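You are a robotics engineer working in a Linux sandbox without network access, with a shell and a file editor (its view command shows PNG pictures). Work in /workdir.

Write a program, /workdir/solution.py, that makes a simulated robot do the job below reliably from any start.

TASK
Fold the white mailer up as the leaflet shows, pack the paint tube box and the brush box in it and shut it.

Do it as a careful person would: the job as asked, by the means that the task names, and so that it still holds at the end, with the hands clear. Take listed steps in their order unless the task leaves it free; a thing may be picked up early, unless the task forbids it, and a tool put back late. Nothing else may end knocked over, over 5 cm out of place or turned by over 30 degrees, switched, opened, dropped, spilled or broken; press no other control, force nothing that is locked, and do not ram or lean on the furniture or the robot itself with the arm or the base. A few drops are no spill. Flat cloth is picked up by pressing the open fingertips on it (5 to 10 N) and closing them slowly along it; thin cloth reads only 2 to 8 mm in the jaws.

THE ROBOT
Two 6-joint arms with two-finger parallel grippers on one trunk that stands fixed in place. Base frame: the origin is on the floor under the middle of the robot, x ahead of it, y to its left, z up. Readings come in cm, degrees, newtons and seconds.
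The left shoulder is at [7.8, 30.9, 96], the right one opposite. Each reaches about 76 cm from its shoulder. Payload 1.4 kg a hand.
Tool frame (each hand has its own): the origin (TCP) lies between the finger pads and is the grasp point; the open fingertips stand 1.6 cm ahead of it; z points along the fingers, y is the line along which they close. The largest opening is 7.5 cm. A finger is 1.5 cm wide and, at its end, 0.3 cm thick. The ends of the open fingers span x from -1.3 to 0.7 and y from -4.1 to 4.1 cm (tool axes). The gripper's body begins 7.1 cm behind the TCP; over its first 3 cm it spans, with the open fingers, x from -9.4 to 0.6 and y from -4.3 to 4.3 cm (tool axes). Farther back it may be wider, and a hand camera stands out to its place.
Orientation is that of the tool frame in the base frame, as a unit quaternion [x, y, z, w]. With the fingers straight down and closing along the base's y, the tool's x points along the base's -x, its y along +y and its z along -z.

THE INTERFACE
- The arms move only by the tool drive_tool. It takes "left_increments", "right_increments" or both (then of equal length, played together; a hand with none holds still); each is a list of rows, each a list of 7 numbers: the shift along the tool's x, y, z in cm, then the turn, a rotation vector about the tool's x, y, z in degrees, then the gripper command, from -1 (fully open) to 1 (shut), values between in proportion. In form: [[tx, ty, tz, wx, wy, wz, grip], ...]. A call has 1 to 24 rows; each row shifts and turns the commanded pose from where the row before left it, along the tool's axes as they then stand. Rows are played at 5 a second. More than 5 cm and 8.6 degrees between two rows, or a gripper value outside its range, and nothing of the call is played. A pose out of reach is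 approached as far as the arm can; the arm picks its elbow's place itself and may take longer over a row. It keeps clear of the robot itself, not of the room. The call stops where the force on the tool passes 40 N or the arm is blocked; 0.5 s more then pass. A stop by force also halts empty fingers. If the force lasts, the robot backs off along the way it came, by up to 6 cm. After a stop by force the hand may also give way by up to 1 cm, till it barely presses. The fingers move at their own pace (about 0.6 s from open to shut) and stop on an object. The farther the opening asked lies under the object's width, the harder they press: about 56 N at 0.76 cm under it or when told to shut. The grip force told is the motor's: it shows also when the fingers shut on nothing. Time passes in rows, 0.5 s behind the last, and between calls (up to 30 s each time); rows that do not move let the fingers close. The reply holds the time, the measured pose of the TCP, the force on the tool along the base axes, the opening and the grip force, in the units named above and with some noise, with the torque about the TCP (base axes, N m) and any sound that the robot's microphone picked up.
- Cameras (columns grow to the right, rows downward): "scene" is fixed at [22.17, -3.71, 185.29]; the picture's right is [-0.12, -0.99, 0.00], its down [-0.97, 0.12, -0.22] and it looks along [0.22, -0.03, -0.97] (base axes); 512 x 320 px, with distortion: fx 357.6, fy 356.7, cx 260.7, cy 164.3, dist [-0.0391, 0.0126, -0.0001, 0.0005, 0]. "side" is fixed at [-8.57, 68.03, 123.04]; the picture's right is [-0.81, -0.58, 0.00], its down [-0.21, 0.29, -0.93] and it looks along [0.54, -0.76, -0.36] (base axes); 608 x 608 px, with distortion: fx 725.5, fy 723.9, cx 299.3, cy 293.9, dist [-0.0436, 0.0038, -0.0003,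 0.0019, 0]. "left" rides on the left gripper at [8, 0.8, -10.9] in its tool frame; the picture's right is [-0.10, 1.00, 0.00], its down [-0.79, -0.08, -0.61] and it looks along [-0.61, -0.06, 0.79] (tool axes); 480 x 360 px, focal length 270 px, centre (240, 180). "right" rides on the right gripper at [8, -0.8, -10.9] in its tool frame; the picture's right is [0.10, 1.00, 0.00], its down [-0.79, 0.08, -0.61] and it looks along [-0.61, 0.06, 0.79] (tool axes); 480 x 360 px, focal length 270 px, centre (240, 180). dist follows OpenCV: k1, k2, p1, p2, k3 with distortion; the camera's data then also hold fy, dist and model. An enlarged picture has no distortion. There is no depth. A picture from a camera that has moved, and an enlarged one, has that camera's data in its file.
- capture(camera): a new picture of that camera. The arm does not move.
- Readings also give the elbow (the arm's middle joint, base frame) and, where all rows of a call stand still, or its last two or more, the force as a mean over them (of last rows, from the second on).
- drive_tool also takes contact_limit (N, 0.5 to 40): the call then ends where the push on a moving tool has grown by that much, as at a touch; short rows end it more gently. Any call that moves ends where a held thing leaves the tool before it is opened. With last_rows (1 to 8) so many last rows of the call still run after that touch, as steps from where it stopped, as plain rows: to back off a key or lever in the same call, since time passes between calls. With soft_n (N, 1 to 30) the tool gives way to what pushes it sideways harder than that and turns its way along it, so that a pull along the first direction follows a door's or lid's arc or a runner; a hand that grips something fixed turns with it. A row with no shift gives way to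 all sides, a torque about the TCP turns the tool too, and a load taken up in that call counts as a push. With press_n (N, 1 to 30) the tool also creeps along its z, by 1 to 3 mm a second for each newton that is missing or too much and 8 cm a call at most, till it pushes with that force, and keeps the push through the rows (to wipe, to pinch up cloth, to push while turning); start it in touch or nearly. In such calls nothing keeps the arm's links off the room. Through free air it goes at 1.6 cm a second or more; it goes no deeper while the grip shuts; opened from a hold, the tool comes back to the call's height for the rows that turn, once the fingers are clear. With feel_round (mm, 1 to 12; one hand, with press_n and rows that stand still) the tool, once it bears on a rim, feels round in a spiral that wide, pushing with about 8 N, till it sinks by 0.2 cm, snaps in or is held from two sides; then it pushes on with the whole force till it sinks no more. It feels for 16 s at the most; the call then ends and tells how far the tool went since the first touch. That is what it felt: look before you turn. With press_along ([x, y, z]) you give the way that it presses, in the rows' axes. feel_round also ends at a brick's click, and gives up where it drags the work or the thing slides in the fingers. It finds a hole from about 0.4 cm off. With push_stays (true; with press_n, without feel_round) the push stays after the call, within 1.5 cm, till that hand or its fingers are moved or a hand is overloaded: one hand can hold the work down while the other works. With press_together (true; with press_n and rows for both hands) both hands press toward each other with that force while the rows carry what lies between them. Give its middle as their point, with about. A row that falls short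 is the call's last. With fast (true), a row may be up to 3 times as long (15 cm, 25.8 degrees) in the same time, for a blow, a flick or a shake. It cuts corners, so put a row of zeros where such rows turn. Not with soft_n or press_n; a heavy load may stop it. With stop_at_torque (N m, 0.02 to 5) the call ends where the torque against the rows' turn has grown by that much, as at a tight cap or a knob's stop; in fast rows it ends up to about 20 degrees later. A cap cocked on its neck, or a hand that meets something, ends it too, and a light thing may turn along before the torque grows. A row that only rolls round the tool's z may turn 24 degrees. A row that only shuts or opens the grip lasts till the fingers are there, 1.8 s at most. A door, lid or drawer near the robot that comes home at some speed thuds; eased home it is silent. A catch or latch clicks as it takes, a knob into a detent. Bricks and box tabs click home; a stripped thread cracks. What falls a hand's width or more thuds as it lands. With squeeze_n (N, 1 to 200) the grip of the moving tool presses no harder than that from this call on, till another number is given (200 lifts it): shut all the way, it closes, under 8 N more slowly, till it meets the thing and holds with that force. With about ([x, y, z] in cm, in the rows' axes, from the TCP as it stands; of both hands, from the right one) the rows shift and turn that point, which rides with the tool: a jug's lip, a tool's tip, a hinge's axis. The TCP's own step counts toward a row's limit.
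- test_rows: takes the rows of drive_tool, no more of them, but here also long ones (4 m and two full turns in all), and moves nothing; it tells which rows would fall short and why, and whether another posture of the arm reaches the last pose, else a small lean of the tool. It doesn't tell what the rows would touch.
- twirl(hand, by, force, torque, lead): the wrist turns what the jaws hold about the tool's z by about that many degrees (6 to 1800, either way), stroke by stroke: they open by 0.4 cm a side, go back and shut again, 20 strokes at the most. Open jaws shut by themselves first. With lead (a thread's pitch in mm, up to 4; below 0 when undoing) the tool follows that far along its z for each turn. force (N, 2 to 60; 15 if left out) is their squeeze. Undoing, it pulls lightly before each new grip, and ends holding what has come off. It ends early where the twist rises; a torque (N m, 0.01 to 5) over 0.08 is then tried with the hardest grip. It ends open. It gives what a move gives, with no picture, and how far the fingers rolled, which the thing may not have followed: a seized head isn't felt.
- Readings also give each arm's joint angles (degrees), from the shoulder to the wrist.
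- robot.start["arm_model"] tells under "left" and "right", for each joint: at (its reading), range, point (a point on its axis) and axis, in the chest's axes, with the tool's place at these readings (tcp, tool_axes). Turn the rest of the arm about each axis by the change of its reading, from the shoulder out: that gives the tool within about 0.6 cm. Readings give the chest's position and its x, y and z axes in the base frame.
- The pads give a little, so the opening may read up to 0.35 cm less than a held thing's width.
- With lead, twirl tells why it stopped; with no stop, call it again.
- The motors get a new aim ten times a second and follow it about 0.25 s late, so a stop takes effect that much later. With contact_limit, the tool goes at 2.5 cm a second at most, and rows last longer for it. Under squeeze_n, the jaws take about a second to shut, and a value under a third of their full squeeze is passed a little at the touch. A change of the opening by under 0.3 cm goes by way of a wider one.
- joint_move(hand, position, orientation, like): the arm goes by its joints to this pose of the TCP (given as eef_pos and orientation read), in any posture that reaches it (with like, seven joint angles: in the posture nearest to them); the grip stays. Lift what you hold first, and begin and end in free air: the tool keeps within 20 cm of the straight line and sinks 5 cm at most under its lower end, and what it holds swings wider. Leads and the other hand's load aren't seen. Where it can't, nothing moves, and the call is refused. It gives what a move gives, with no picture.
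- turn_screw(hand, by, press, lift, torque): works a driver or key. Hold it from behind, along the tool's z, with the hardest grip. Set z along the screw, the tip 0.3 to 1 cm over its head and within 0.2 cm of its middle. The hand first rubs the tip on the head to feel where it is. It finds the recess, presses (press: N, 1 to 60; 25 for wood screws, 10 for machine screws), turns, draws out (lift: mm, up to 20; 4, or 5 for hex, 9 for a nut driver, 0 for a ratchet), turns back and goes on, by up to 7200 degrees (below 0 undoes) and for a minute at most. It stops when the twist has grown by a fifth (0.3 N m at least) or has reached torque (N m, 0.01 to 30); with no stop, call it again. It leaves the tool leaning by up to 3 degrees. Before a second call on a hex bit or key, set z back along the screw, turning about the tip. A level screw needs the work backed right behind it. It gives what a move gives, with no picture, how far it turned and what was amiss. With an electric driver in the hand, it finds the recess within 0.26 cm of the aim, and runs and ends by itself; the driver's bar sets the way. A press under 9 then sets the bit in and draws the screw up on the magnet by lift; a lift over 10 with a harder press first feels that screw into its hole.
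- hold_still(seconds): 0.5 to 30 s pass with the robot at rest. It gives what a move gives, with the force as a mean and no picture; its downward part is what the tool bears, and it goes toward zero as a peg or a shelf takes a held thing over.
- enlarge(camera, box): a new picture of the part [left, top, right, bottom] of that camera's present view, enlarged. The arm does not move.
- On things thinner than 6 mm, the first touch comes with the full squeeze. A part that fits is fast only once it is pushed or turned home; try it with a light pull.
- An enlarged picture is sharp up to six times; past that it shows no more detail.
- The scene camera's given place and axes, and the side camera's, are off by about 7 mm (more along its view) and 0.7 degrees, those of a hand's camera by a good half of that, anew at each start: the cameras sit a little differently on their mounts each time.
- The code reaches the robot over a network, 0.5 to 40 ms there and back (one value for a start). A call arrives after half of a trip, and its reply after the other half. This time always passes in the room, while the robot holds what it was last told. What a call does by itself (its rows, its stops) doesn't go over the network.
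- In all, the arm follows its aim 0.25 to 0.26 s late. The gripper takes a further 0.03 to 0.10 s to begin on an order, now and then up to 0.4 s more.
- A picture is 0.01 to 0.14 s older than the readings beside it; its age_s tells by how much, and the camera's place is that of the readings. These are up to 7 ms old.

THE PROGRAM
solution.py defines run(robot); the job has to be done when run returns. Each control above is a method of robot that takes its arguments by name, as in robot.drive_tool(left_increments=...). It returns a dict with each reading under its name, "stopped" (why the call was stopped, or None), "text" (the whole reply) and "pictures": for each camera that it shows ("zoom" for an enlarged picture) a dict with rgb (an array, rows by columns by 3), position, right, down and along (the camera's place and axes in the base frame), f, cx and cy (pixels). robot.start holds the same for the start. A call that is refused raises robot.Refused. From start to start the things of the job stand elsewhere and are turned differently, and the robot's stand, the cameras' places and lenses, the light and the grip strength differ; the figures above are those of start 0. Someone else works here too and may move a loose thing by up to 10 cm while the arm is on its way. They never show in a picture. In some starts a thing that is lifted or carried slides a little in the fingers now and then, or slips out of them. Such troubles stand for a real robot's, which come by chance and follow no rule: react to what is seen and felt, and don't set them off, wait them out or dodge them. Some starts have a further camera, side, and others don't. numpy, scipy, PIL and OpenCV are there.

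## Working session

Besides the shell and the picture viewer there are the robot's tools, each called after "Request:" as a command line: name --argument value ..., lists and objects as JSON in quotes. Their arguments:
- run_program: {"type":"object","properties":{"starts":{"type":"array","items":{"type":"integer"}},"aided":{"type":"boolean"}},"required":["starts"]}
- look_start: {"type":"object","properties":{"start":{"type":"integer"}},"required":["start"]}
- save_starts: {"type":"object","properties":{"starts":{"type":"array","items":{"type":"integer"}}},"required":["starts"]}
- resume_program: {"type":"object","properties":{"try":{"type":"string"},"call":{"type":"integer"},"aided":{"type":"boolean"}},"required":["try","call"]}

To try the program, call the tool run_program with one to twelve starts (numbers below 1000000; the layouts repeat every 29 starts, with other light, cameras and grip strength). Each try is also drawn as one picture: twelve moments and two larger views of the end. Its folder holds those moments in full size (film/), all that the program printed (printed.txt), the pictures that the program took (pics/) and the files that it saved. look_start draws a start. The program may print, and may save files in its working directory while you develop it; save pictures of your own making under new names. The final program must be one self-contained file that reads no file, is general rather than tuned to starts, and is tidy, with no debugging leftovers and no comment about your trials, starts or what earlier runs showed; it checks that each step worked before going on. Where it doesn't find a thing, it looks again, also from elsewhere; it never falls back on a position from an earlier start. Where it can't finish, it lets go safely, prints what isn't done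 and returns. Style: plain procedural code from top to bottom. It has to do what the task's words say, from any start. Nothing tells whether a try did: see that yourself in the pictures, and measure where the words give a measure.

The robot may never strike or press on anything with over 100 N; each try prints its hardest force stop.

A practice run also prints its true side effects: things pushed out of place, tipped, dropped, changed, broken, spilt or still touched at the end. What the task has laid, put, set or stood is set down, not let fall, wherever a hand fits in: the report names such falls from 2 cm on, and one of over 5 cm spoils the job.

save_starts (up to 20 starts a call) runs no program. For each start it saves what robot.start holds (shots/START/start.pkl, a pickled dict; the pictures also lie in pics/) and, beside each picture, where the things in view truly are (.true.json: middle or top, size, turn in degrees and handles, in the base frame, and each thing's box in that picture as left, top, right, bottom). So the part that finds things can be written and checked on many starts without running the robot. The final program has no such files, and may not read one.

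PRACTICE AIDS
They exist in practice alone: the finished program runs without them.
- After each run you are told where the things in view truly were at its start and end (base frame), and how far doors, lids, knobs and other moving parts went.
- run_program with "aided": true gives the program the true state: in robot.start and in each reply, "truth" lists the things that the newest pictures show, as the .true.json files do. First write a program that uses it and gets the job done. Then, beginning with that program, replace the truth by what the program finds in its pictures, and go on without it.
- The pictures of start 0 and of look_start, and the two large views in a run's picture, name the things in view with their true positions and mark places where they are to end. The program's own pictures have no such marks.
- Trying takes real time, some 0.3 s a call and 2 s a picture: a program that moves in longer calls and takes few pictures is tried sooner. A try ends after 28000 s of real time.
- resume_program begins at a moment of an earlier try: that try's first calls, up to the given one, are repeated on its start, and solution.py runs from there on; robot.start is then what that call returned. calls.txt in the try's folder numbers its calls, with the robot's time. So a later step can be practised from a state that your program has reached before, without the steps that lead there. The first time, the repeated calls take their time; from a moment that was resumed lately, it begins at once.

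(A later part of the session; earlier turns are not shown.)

```bash
cd /workdir && cat src/s8.py
```

```text
def about(t,point,turn,shift=Z3):
    o,Rb=S['box']; c=o+Rb@np.array(point,float); Q=rot(Rb@np.array(turn,float)); return (c+Q@(t[0]-c)+Rb@np.array(shift,float),Q@t[1],*t[2:])
def by(t,*shift): return about(t,Z3,Z3,shift)
def back_off(t,d,g=None): return (t[0]-d*t[1][:,2],t[1],t[2] if g is None else gap(g),Z3)
def polar(side,r,a,v,off=0):
    a=np.radians(a); return np.array([side*(4.4+r*np.cos(a)+off*np.sin(a)),v,.15+r*np.sin(a)-off*np.cos(a)])
def axes(panel,**ang): return place({**S['ang'],**ang})[panel][0].T
def on(panel,u,v,off=0,**ang):
    R,t=place({**S['ang'],**ang})[panel]; return R@[u,v,off]+t
def retake(h):
    p,R=tob(*now(h)); q,Q=S['grip']; d=np.arctan2(np.cross(Q[:,1],R[:,1])[2],Q[:2,1]@R[:2,1])
    S['grip']=(np.array([q[0] if q[2]>8 else p[0],p[1],q[2]]),rot([0,0,np.degrees(d)])@Q)
def sides():
    s=S['s']; return s,HANDS[::s][0],HANDS[::s][1]
def key(name,h): return name+h[0].upper()
def flank(s,lean,fwd): return ori(-90*s,lean,180)@rot([0,-fwd,0])
def plane(t,a,lean,flip=1):
    l=np.radians(lean); t,a=np.array(t,float),np.array(a,float); return frame(-np.sin(l)*t-np.cos(l)*a,x=flip*(np.cos(l)*t-np.sin(l)*a))
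def upw(side,a): a=np.radians(a); return np.array([side*np.cos(a),0,np.sin(a)])
def tangent(side,a,T=1): a=np.radians(a); return T*np.array([-side*np.sin(a),0,np.cos(a)])
def carry(x,y,yaw): S['box']=(np.array([x,y,74.]),rot([0,0,yaw]))
def wait(t): S['last']=S['robot'].hold_still(seconds=t); S['n']+=1
def jaws(h): return S['last'][h+'_finger_gap']
ITEMS={R_:('paint tube box',4.),L_:('brush box',3.)}
def grasp_size(h): return (1.2,ITEMS[h][1]-2.2) if S['item'][h][2] else (ITEMS[h][1],.55)
def item_pose(h,xy,az,lean,g,z=0): return (np.array([*xy,74+grasp_size(h)[1]+z]),ori(az,lean,az+180),g,Z3)
def fetch(h,lift,lean=None):
    for k in range(3):
        xy,az,_=S['item'][h]; wide=gap(grasp_size(h)[0]+3)
        tilt=lean or next((a for a in range(18,50,3) if min(room(h,*item_pose(h,xy,az,a,0,z)[:2]) for z in (0,8))>2),45)
        go(**{h:item_pose(h,xy,az,tilt,-1,7)},step=3.5,turn=8,squeeze_n=200); seen=find_item(h,'near')
        if np.linalg.norm(seen[0]-xy)<2 and abs(seen[1]-az)<20: break
    xy,az,_=seen; wide=gap(grasp_size(h)[0]+3)
    go(**{h:[item_pose(h,xy,az,tilt,wide,3.5),item_pose(h,xy,az,tilt,wide)]},n=3)
    go(**{h:(None,None,1)},n=5,squeeze_n=25); go(**{h:item_pose(h,xy,az,tilt,1,lift)}); return tilt
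def holds(h): return abs(jaws(h)-grasp_size(h)[0])<.4 or S.get('dry')
def lost(h):
    print('TEXT','ITEM LOST',h,jaws(h)); p,R=now(h); go(**{h:(np.array([*p[:2],max(p[2],85)]),R,-1,Z3)},squeeze_n=200); find_item(h,'lost')
def park():
    x0,y0=S['home'][:2]
    for h,y in ((L_,max(y0+34,35)),(R_,-36)):
        spot=np.array([np.clip(x0+14,50,54),y]); find_item(h,'first')
        for k in range(4):
            tilt=fetch(h,3.5)
            if holds(h): go(**{h:item_pose(h,spot,0,tilt,1,3.5)},step=3)
            if holds(h): break
            lost(h)
        else: raise RuntimeError('park')
        go(**{h:[item_pose(h,spot,0,tilt,1,.6),item_pose(h,spot,0,tilt,1)]},n=3); wide=gap(grasp_size(h)[0]+2.8)
        go(**{h:(None,None,wide)},n=3,squeeze_n=200); go(**{h:item_pose(h,spot,0,tilt,wide,8)}); S['item'][h]=(spot,0,S['item'][h][2]); print('parked',find_item(h,'parked'))
def pad(s,v,w,lean=8,fwd=-3,yaw=15,F=Z3,g=3,U=2.6,grip=None):
    R=rot([0,0,-s*yaw])@ori(-90*s,lean,180)@rot([0,-fwd,0]); return B(np.array([U,v*s,w])-s*R[:,1]*g/2+.6*R[:,0],R,gap(g) if grip is None else grip,F)
def scoop():
    ease=lambda h,*T:min(4,*(room(h,*t[:2]) for t in T)); low=.02
    S['s']=max((1,-1),key=lambda s:ease(HANDS[::s][0],pad(s,19.5,4),pad(s,19,0),pad(s,18.5,1.8,8,30),pad(s,14.8,.6,50,30,0))+.01*s*(S['home'][1]-2)); s,A,Bk=sides()
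    fwd={A:-3,Bk:max(range(-15,31,3),key=lambda f:ease(Bk,pad(-s,19.5,4,fwd=f),pad(-s,19,0,fwd=f))-.001*abs(f+3))}
    pads=lambda v,w,inward=0,down=0:{h:pad(t,v,w+.021*max(0,fwd[h]),fwd=fwd[h],F=[0,-inward*t,-down]) for h,t in SIDE.items()}; print('scoop side',s,fwd)
    for k in range(4):
        go(**pads(19.5,4),step=3.5,turn=8); measure('flat')
        go(**pads(19.3,.6)); go(**pads(19.1,low),step=.3,n=2); go(**pads(19.1,low,0,1.5),n=2); show('down')
        go(**pads(18.55,low,2.5,1),n=4); show('in')
        go(**{A:[pad(s,18.45,1.8,F=[0,-2.5*s,0]),pad(s,18.45,1.8,8,30,15,F=[0,-2.5*s,0]),pad(s,18.45,1.8,50,30,0,F=[0,-2.5*s,0])]},step=.6,turn=8)
        go(**{A:[pad(s,16,1.2,50,30,0,F=[0,-s,0]),pad(s,14.8,.6,50,30,0,F=[0,-s,0])]},step=.6)
        go(**{A:[pad(s,14.8,.6,50,30,0,g=g) for g in (2.4,1.8,1.2,.6)]+[pad(s,14.8,.6,50,30,0,g=.3,grip=1)]},n=2,hold=2); show('scooped',[A])
        go(**{Bk:[pads(19.5,2)[Bk],easy(Bk,pads(16,8)[Bk])]})
        if jaws(A)>.1 or S.get('dry'): break
        go(**{A:[pad(s,14.8,1.5,50,30,0),pad(s,17,6,50,30,0)]}); print('TEXT','SCOOP MISSED')
    else: raise RuntimeError('scoop')
    measure('held',**{key('inner',A):22,key('top',A):16}); S['grip']=tob(*now(A))
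def held(g=1): return B(*S['grip'],g,Z3)
def crease():
    s,A,Bk=sides(); x0=S['home'][0]
    carry(max(29.8,min(x0-2,max(38,x0-7.5))),2*s,0); go(**{A:by(held(),0,0,.2)})
    path=[about(held(),[4.4,0,0],[0,b,0],[0,0,-.3*b/45]) for b in np.linspace(0,45,5)]
    go(**{A:path},hold=8); go(**{A:path[::-1],Bk:B([-1.8,-7*s,8],ori(90*s,40,-90*s),gap(4),Z3)}); measure('down','back',back=11)
    go(**{Bk:[B([-1.8,-6*s,3]),B([-1.8,-6*s,.8])]}); go(**{Bk:B([-1.8,-6*s,.25],F=[0,0,-10])},n=4)
    t=by(held(gap(3)),0,0,.5); go(**{A:t},n=3); go(**{A:[by(t,0,5.5*s,.3),by(t,0,6*s,6)]}); S['ang'].update({key('inner',A):11,key('top',A):5})
def lifter(s,a,r,v,g,lean=50,fwd=0,T=0,drop=0,grip=None):
    z=flank(s,lean,fwd)[:,2]; R=frame(z,y=-s*tangent(1,a))
    off=.15+(6.73-v)*.83*np.cos(np.radians(a))+drop
    return B(polar(1,r,a,v*s,off)-s*R[:,1]*g/2,R,gap(g) if grip is None else grip,tangent(1,a,T))
def lid_up():
    s,A,Bk=sides(); S['ang']['back']=14
    at=lambda a,g,T=0,drop=0:lifter(s,a,14.7,5.3,g,50,15*max(0,1-(a-10)/40),T,drop)
    for k in range(3):
        a=S['ang']['back']-4; go(**{A:by(at(a,5),0,7*s,6)}); measure('free','back'); a=max(10,S['ang']['back']-4)
        go(**{A:[by(at(a,5,0,.3),0,5*s,0),at(a,5,0,.3)]})
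        go(**{A:[at(b,max(3,5-.07*(b-a)),1.5) for b in np.linspace(a,88,10)]})
        go(**{A:[lifter(s,90,13,4,3,52,0,1.5),lifter(s,90,11.2,1.5,3,55,0,1.5)]},step=.7)
        go(**{A:[lifter(s,90,11.2,1.5,g,55,0,1.5) for g in (2,1)]+[lifter(s,90,11.2,1.5,.3,55,0,1.5,0,1)]},n=2,hold=2); show('gripped',[A])
        if jaws(A)>.1 or S.get('dry'): break
        go(**{A:[lifter(s,60,11.2,1.5,1,55),lifter(s,40,12,14,1,55)]}); S['ang']['back']=42; print('TEXT','LID MISSED')
    else: raise RuntimeError('lid')
    S['grip']=(np.array([4.4,tipb(A)[1],tipb(A)[2]]),tob(*S[A]['aim'])[1])
    if S['box'][0][0]<36:
        go(**{A:lid_at(62,62)}); go(**{Bk:B([-1.8,-6*s,1.6],F=Z3)},n=3); carry(36.5,2*s,0)
        go(**{A:lid_at(62,62,z=.3),Bk:B([-1.8,-6*s,1.6])},step=1.5); go(**{A:lid_at(62,62),Bk:B([-1.8,-6*s,.25],F=[0,0,-10])},n=5); go(**{A:lid_at(90,90,[-1.5,0,0])})
    S['holder']=A; measure('gripped',back=88)
def lid_at(wall,lid,F=Z3,z=0):
    t=about(B(*S['grip'],1,F),[4.4,0,5.02],[0,90-lid,0]); return by(t,*(polar(1,4.87,wall,0)-[4.4,0,5.02-z]))
def hold_down(wall=88,lid=88,N=14,side=0): return lid_at(wall,lid,[-N*np.cos(np.radians(wall)),-side*S['s'],-N])
def regrip():
    s,A,Bk=sides(); t=(*now(A),gap(3.5),Z3)
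    for k in range(3):
        go(**{A:(None,None,None,Z3)},n=2)
        if jaws(A)>.1 or S.get('dry'): go(**{A:t},n=3)
        else: go(**{A:[back_off(t,7,0),back_off(t,7,6)]}); print('TEXT','LID LOST')
        S['holder']=None; measure('regrip','back','lid'); l=np.clip(S['ang']['back']+S['ang']['lid'],70,105); w=S['ang']['back']
        S['grip']=(np.array([4.4,1.5*s,11.2]),tob(*lifter(s,90,11.2,1.5,0,55)[:2])[1]); t=lid_at(w,l)
        go(**{A:(*t[:2],None,Z3)},n=3); go(**{A:[(*t[:2],gap(1.5),Z3),t]},n=2,hold=1); S['holder']=A
        if jaws(A)>.1 or S.get('dry'): return
    raise RuntimeError('regrip')
def slid():
    A=sides()[1]; d=tipb(A)[2]-tob(S[A]['aim'][0])[2]
    if (jaws(A)<.1 or abs(d)>.8) and not S.get('dry'): print('TEXT','SLID',d,jaws(A)); return True
def station(s,least=38.5): carry(max(np.clip(S['home'][0]+8,least,42),S['home'][0]-5.5),9*s,10*s)
def zfold():
    s,A,Bk=sides()
    go(**{A:lid_at(90,90,[-2,0,-7])},n=3); go(**{Bk:[B([-1.8,-6*s,1],F=Z3),B([-3,-12*s,8]),B([-2,-20*s,14],ori(90*s,40,-90*s),-1)]})
    for a,l in ((110,105),(130,120),(150,128),(168,130)):
        go(**{A:lid_at(a,l,tangent(1,a,3+(a-110)*.06)-(6-(a-110)*.08)*upw(1,a))},n=5)
    go(**{A:(None,None,None,S[A]['F']+[0,0,-2.5])},n=3); show('fold',[A]); wait(30); look('fold',A)
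    go(**{A:[lid_at(130,110),lid_at(95,92)]},n=3); go(**{A:lid_at(90,90,z=1.5)})
    station(s); go(**{A:[lid_at(90,90,z=1.5),lid_at(88,88)],Bk:B([-2,-18*s,11],ori(90*s,42,-90*s))}); S['ang'].update(back=85,lid=0); regrip()
def front_at(s,a,g,off=0,r=3,grip=None):
    return B(polar(-1,r,a,3*s)+off*tangent(-1,a),plane([0,s,0],upw(-1,a),42),gap(g) if grip is None else grip,Z3)
def front():
    s,A,Bk=sides(); s=-s
    for k in range(4):
        w=np.clip(S['ang']['back']-5,70,84); l=w-6
        t=front_at(s,45,6,1.5); go(**{A:[lid_at(88,88),lid_at(w,l,z=3.3)],Bk:[by(t,0,14*s,8),by(t,0,12*s,.5)]})
        go(**{Bk:t},step=1.3); look('entered',Bk)
        go(**{A:[lid_at(w,l,z=z) for z in (2,1,0)]+[hold_down(N=3)],Bk:[front_at(s,45,5,1),front_at(s,45,3.5,.4),front_at(s,45,1.5),front_at(s,45,.3,grip=1)]},n=3,hold=3); show('front')
        if not slid() and (jaws(Bk)>.1 or S.get('dry')): break
        t=front_at(s,45,4); go(**{Bk:[t,by(t,-1,12*s,1),by(t,0,14*s,8)]}); print('TEXT','FRONT MISSED'); regrip()
    else: raise RuntimeError('front')
    go(**{A:hold_down(),Bk:[front_at(s,a,.3,grip=1) for a in (55,65,75,85,95,100)]})
    go(**{Bk:[front_at(s,75,.3,grip=1),front_at(s,65,3),front_at(s,65,3,0,8)]},n=3); measure('creased','front','back',front=41,back=82)
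def shove(s,a,T=0):
    p=polar(-1,4.87,a,3*s,.5)-1.1*upw(-1,78) if a<78 else polar(-1,3.9,a,3*s,.4)
    return B(p,plane([0,s,0],upw(-1,78),32),1,tangent(-1,max(a-8,85),T))
def over():
    s,A,Bk=sides(); s=-s; a=S['ang']['front']; t=shove(s,a); T=4
    go(**{A:hold_down(),Bk:[by(t,-1.2,0,4),by(t,-1.2,0,0)]})
    go(**{Bk:[shove(s,a,3) for a in np.linspace(a,90,4)]},n=2); aim=90; trail=''
    for k in range(12):
        p=tipb(Bk); a=np.degrees(np.arctan2(p[2]-.15,-4.4-p[0]))%360+6; T=np.clip(T+.1*(aim-a),2,12); trail+='(%.0f r%.1f T%.0f)'%(a,np.hypot(p[2]-.15,p[0]+4.4),T)
        if a>143 or T>9.5: break
        aim=min(a+15,154); go(**{Bk:shove(s,aim,T)},n=2)
    print(trail); wait(10); look('over',A)
    go(**{Bk:[shove(s,130,3),shove(s,100,1),shove(s,70),by(shove(s,70),0,3*s,5)]},n=3); measure('front','front','back',front=86,back=88,fearL=-10,fearR=-10)
def wrap(h,o,t,n,a,lean,flip,push=1.2,lead=0,low=0,r=2.6,pinch=2):
    o,t,n,a=[np.array(x,float) for x in (o,t,n,a)]; R=plane(t,a,lean,flip)
    def P(T,N,g,f=0,fade=0,back=0,grip=None): return B(o+T*t+(N-g/2)*n-back*R[:,2]-fade*low*a,rot(np.cross(n,a)*lead*fade)@R,gap(g) if grip is None else grip,f*unit(T*n-N*t))
    go(**{h:[P(r,-2,0,0,1,6),P(r,-2,0,0,1)]},turn=8)
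    go(**{h:[P(T,N,0,push,1) for T,N in ((r,-.3),(.9*r,.43*r),(.6*r,.78*r))]},n=2)
    go(**{h:[P(1.3,2.2,.55*min(j,8),push,max(0,1-j/8),0,gap(.55*(j-1))) for j in range(1,10)]})
    for T,N,g in ((1.3,2.2,4.4),(.4,2.5,3.8),(-.8,2.6,2.8)):
        if T<1: go(**{h:P(T,N,g,push)},n=3)
        push=np.clip(push+servo(h,a,.4,2)@unit(T*n-N*t),.5,4.5)
    go(**{h:[P(-1.7,2.6,2.7,.6*push),P(-2.6,2.5,2.55),P(-2.6,1.6,1.7),P(-2.6,.8,.9),P(-2.6,.6,.6,grip=1)]},n=2,hold=pinch); show('pinched',[h])
    ok=jaws(h)>.33 or S.get('dry')
    go(**{h:[P(-2.6,1.7,1.7),P(-2.6,2.7,2.7),P(-.6,2.9,2.9),P(1,2.8,3.3),P(3,2.6,4.4,0,0,5)]},n=2)
    return ok
def ear(h,side):
    s=SIDE[h]; name=key('fear' if side<0 else 'bear',h)
    for k in range(3):
        wall=S['ang']['front' if side<0 else 'back']
        ok=wrap(h,polar(side,2.5,wall,8*s),[0,s,0],tangent(side,wall),upw(side,wall),*((48,1,1.6,18,1,2.9) if side<0 else (42,-1,1.1)))
        measure(name,name,'front','back',**{name:92 if ok else 20})
        if S['ang'][name]>75: return
        print('TEXT','EAR MISSED')
    raise RuntimeError('ear')
def fear():
    s,A,Bk=sides(); go(**{A:hold_down()}); ear(Bk,-1)
def bear():
    s,A,Bk=sides(); go(**{A:hold_down(88,84),Bk:[B([-2,-18*s,12]),B([2,-18*s,10],flank(-s,45,0))]},turn=8); S['ang']['back']=88; ear(Bk,1)
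def roller(s,v,w,lean,g,F=Z3,grip=None,fwd=39,u=.2):
    R=flank(s,lean,fwd); return B(np.array([u,v*s,w])+s*R[:,1]*g/2,R,gap(g) if grip is None else grip,F)
def roll(h):
    s=SIDE[h]; tilt=-3 if S['grip'][0][2]>8 else 0; arc=lambda a,r=8.3:(8.3+r*np.cos(np.radians(a))+.45*np.sin(np.radians(a)),.15+r*np.sin(np.radians(a))-.45*np.cos(np.radians(a)))
    go(**{h:[roller(s,*arc(a),l,0,fwd=f) for a,l,f in ((15,50,15),(30,48,20),(45,42,26),(60,35,33),(75,25,38),(90,18,39))]},n=2)
    go(**{h:[roller(s,v,w,l,g,F) for v,w,l,g,F in ((7.4,8.1,18,2,[0,-2*s,0]),(5.8,7.3,18,4,[0,-1.5*s,-1]),(4.7,5.6,18,5.1,[0,0,-2]))]},n=3)
    go(**{h:[roller(s,4.6,4,12,4.9,[0,0,-2.5]),roller(s,5.1,2.3,0,4.1,[0,.5*s,-1])]},n=3)
    for k,(squeeze,push) in enumerate(((8,10),(8,14),(5,10),(12,18),(8,14),(4,10))):
        r=go(**{h:[roller(s,6.3,2.3,tilt,2.5),roller(s,7.1,2.4,tilt/3,1.5),roller(s,7.5,2.5,2,.95,grip=1)]},n=3,hold=2,squeeze_n=200); show('pinched',[h])
        if k==0 and jaws(h)<.55 and not S.get('dry'):
            go(**{h:[roller(s,6.3,2.5,0,3),roller(s,6.3,8,10,3),roller(s,14,9,35,1,fwd=25)]},n=3); return False
        if jaws(h)<1.15 and 'click' not in r:
            o,Rb=S['box']; S['box']=(o+Rb@[0,tipb(h)[1]-7.95*s,0],Rb); retake(S['holder'])
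            r=go(**{h:[roller(s,7.5,1.5,0,.95,[0,0,-push],grip=1)]},n=4,hold=2,squeeze_n=squeeze); show('dragged',[h])
        w=tipb(h)[2]; r+=go(**{h:roller(s,7.5,min(w,2.5),0,.95,grip=1)},n=3)
        if 'click' in r or S.get('dry'): break
        look('unclicked',h); print('TEXT','NO CLICK',jaws(h))
        r=go(**{h:[roller(s,6.9,w,0,1.9),roller(s,6.3,2.3,tilt,3)]},n=3,hold=10,squeeze_n=200); look('opened',h)
        if 'click' in r: break
    else: raise RuntimeError('click')
    S['ang'].update({key('outer',h):90,key('top',h):82,key('inner',h):98,key('fear',h):90,key('bear',h):90}); return True
def side(raised,lowered):
    s,A,Bk=sides(); s=-s; under=lambda v,w=.7:roller(s,v,w,50,0,fwd=15)
    for k in range(3):
        go(**{A:raised(),Bk:[under(20.5,8),under(20.5)]},turn=8)
        go(**{Bk:under(16.6)},step=1); go(**{A:lowered()[0]},hold=1)
        if slid() and S['grip'][0][2]>8: regrip()
        go(**{A:lowered()[-1]},n=3); measure('under','front','back',**{key('outer',Bk):5,key('top',Bk):5,key('inner',Bk):8 if S['ang'].get(key('inner',Bk)) else 4}); go(**{A:lowered()[-1]},n=2)
        if roll(Bk): return
        print('TEXT','SIDE MISSED')
    raise RuntimeError('side')
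def side1(): side(lambda:[lid_at(88,88),about(lid_at(80,76,z=2.7),[0,0,2.7],[-4*S['s'],0,0])],lambda:[hold_down(88,88,3),hold_down(89,88,16,1)])
def wall_at(z=0,N=0,side=0): return by(B(*S['grip'],1,[0,-side*S['s'],-N]),0,0,z)
def swap():
    s,A,Bk=sides()
    go(**{Bk:[roller(-s,7.1,2,0,1.8),roller(-s,7.1,1.8,2,1.8,fwd=48,u=1.3),roller(-s,7.5,1.8,3,.95,grip=1,fwd=48,u=1.3)]},n=3,hold=4,squeeze_n=30)
    t=lid_at(88,88); go(**{A:t},n=2); go(**{A:(None,None,gap(3))},n=2); go(**{A:[back_off(t,10,3),B([-2,19*s,12],plane([0,s,0],[0,0,1],48))]}); S['holder']=None; measure('swapped','front','back')
    S['s']=-s; s,A,Bk=sides(); S['grip']=(tipb(A),tob(*S[A]['aim'])[1]); S['holder']=A
    go(**{A:wall_at(1.2)}); station(s,41); go(**{A:[wall_at(1.2),wall_at(0,8)],Bk:B([-2,-19*s,12])}); measure('station2')
def ears2():
    s,A,Bk=sides(); ear(Bk,-1); go(**{Bk:[B([-2,-18*s,12]),B([2,-18*s,10],flank(-s,45,0))]},turn=8); ear(Bk,1)
def side2(): side(lambda:about(wall_at(2.2),[0,7.5*S['s'],2.2],[-1.5*S['s'],0,0]),lambda:[wall_at(0,3),wall_at(0,13,1.5)])
def pack():
    s,A,Bk=sides()
    go(**{Bk:[roller(-s,7.1,1.8,0,1.8),roller(-s,7.1,8,0,1.8),roller(-s,20,12,15,3)]},n=3,squeeze_n=200)
    go(**{A:wall_at(1)}); carry(max(40,S['home'][0]-6),0,0); go(**{A:[wall_at(1),wall_at(0,1)]}); t=wall_at(); t=(*t[:2],gap(1.9),Z3)
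    S['holder']=None; go(**{A:t},n=3,squeeze_n=200); go(**{A:[by(t,0,0,7),roller(s,20,12,15,3)]}); measure('tray')
    for h,u,tilt in ((L_,1.5,8),(R_,-1.3,0)):
        s=SIDE[h]
        def at(v,z,g=1,F=Z3): w=grasp_size(h)[1]+.3+z; return B([u-np.sin(np.radians(tilt))*w*.5,v*s,w],rot([0,-tilt,0])@ori(-90*s,24,90*s),g,F)
        for k in range(4):
            fetch(h,4,24)
            if holds(h): go(**{h:[at(22,4.5),at(15,7.5),at(0,7.5)]},step=3,turn=8)
            if holds(h): break
            lost(h)
        else: raise RuntimeError('pack')
        measure('carried'+h[0]); wide=gap(grasp_size(h)[0]+.8)
        go(**{h:[at(0,6),at(0,.6)]},step=1.5); go(**{h:at(0,0,1,[0,0,-1.5])},n=3); show('set',[h])
        go(**{h:at(0,.1,wide)},n=4,squeeze_n=200); go(**{h:[at(0,7,wide),at(16,9,wide)]},step=2)
    measure('packed'); print([(t['name'],tob(np.array(t['centre'])),t.get('tilt')) for t in S['tr'] if t['name'].endswith('box')])
def top_grip(h,g,F=Z3,grip=None):
    s=SIDE[h]; return B(on('lid',16.3,1*s),plane([0,s,0],axes('lid')[0],32),gap(g) if grip is None else grip,F)
def wings():
    S['ang']['lid']=3
    for h,other in ((R_,L_),(L_,R_)):
        s=SIDE[h]; name=key('wing',h); ready=B([5,17*s,14],plane([0,s,0],[0,0,1],62),1,Z3)
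        go(**{other:[by(top_grip(other,5),0,-8*s,8),back_off(top_grip(other,5),7)],h:ready},turn=8); measure('lid','lid','back')
        go(**{other:top_grip(other,5)}); go(**{other:[top_grip(other,2),top_grip(other,.3,Z3,1)]},n=3,hold=1)
        go(**{other:top_grip(other,.3,[0,1.5*s,-11],1)},n=2); show('top',[other])
        for k in range(3):
            measure('held','lid','back',name); along,across,normal=axes('lid')
            measure(name,name,'lid',**{name:98 if wrap(h,on('lid',13.6,7.27*s),[0,s,0],normal,along,65,1,1.8) else 20})
            if S['ang'][name]>86: break
            print('TEXT','WING MISSED')
        else: raise RuntimeError('wing')
        go(**{other:top_grip(other,.3,Z3,1)},n=2)
        if h==L_: carry(max(40.5,S['home'][0]-7.5),7,-7); go(**{h:rim(h,9,9),other:top_grip(other,.3,Z3,1)},step=1)
        go(**{other:[top_grip(other,4),back_off(top_grip(other,4),8)]},n=3)
def rim(h,out=0,up=0,N=0,g=1.1):
    s=SIDE[h]; return roller(s,7.85+out-(g-1.1)/2,5.2+up,35,g,[0,0,-N],fwd=20,u=-1)
def tuck_grip(h,lid,tuck,g=None,N=0):
    s=SIDE[h]; return B(on('tuck',20,2*s,lid=lid,tuck=tuck),plane([0,s,0],axes('tuck',lid=lid,tuck=tuck)[0],42),1 if g is None else gap(g),[0,0,-N])
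def tuck():
    A,Bk=L_,R_
    go(**{A:rim(A,3,3),Bk:back_off(tuck_grip(Bk,3,0,5),5)},turn=8); measure('rim','lid','back','wingL','wingR')
    l=S['ang']['lid']; go(**{A:[rim(A,1.5,.4),rim(A,0,.4),rim(A,0,0,9)],Bk:tuck_grip(Bk,l,0,5)},n=3); show('rim',[A])
    go(**{Bk:[tuck_grip(Bk,l,0,2),tuck_grip(Bk,l,0)]},n=3,hold=1); show('tuck',[Bk])
    go(**{Bk:[tuck_grip(Bk,l,t,None,N) for l,t,N in ((-6,25,1),(-15,50,3),(-24,75,4),(-32,100,5),(-33,112,5.5))]},n=2,hold=2); show('bent',[Bk]); look('bent',A)
    go(**{Bk:[tuck_grip(Bk,-10,80,None,2),tuck_grip(Bk,28,52),tuck_grip(Bk,11,54)]},n=3); t=tuck_grip(Bk,11,54,3)
    go(**{Bk:[t,back_off(t,6),by(back_off(t,6),0,-3,3)]},n=3); measure('bent','lid','tuck','back',lid=10,tuck=54)
def series(T): return {h:[t[h] for t in T] for h in T[0]}
def astride(h,p,b,g,F=Z3,lean=50):
    b=np.radians(b); R=plane([0,SIDE[h],0],[-np.sin(b),0,np.cos(b)],lean)
    return B(np.array(p,float)+g/2*np.array([np.cos(b),0,np.sin(b)])-.6*R[:,0],R,gap(g) if g else 1,F)
def fork(lid,tuck,r2=2,N=0,loose=0):
    p=on('tuck',20.6,3,-.15-loose,lid=lid,tuck=tuck); d=on('lid',17.8-r2,3,-.15-loose,lid=lid)-p
    return astride(R_,p,max(-42,np.degrees(np.arctan2(d[2],d[0]))),np.linalg.norm(d),-N*axes('lid',lid=lid)[0],54)
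def press(lid,b,g,F=Z3): return astride(R_,on('lid',15.8,2.5,-.15,lid=lid)-g*upw(1,b),b,g,F,54)
def backstop(off=0,F=0): return B(on('back',9.3,4.6)+[.55+off,0,-.9],rot([0,0,-6])@plane([0,1,0],upw(1,86),40,-1),1,[-F,0,0])
def close():
    A,Bk=L_,R_; l,t=S['ang']['lid'],S['ang']['tuck']; up=90-S['ang']['back']; T=fork(l+3,t,1.2,0,.8)
    go(**{Bk:[by(T,-.5,-3,3.5),T]},turn=8)
    go(**{Bk:[fork(l+6,t,1.3,.5),fork(up+18,70,1.7,2.2),fork(up+23,84,2,3.5)]},n=3); show('knee',[Bk]); look('knee',A)
    go(**{Bk:fork(up+28,84,2,3.5)},n=2); go(**{A:rim(A,0,.2,0,2.2)},n=3)
    go(**{A:[rim(A,1.8,1.6,0,2.2),by(backstop(2),0,11,3),by(backstop(2),0,5,1)]},turn=8); measure('knee','lid','back','tuck',lid=up+28,tuck=84)
    go(**{A:[backstop(1.5),backstop(.3)]}); show('backed')
    for l,t,N in ((40,96,4.5),(52,110,5.5),(60,110,5.5),(66,110,5.5),(72,110,5)):
        T=fork(up+l,t,2,N); go(**{A:backstop(0,N*np.sin(np.radians(l))-1.5),Bk:T},n=3); show('fork',[Bk]); look('closing',A)
    go(**{A:backstop(0,2),Bk:press(up+77,18,3.4,[2.5,0,-3])},n=3); go(**{A:backstop(),Bk:press(up+81,10,4.8,[0,0,-5])},n=3); look('handed',*HANDS)
    go(**{Bk:press(up+91,10,4.8,[0,0,-8])},n=4,hold=2); show('closed'); measure('closed','lid','front','back',lid=90,tuck=90)
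    up=90-S['ang']['back']; go(**{A:backstop(0,5),Bk:press(up+91,14,2.8,[5,0,-7])},n=4,hold=2); show('squared'); look('squared',*HANDS); wait(12)
    T=press(up+90,10,4.8); go(**{A:backstop(),Bk:press(up+91,10,4.8,[0,0,-3])},n=4); go(**{A:[backstop(1.5),by(backstop(2),0,8,8)],Bk:[by(T,0,0,2),by(T,0,-10,8)]},n=3)
    measure('shut','lid','front','back'); wait(30); look('end','scene',*HANDS)
STAGES=[start,park,scoop,crease,lid_up,zfold,front,over,fear,bear,side1,swap,ears2,side2,pack,wings,tuck,close]
```

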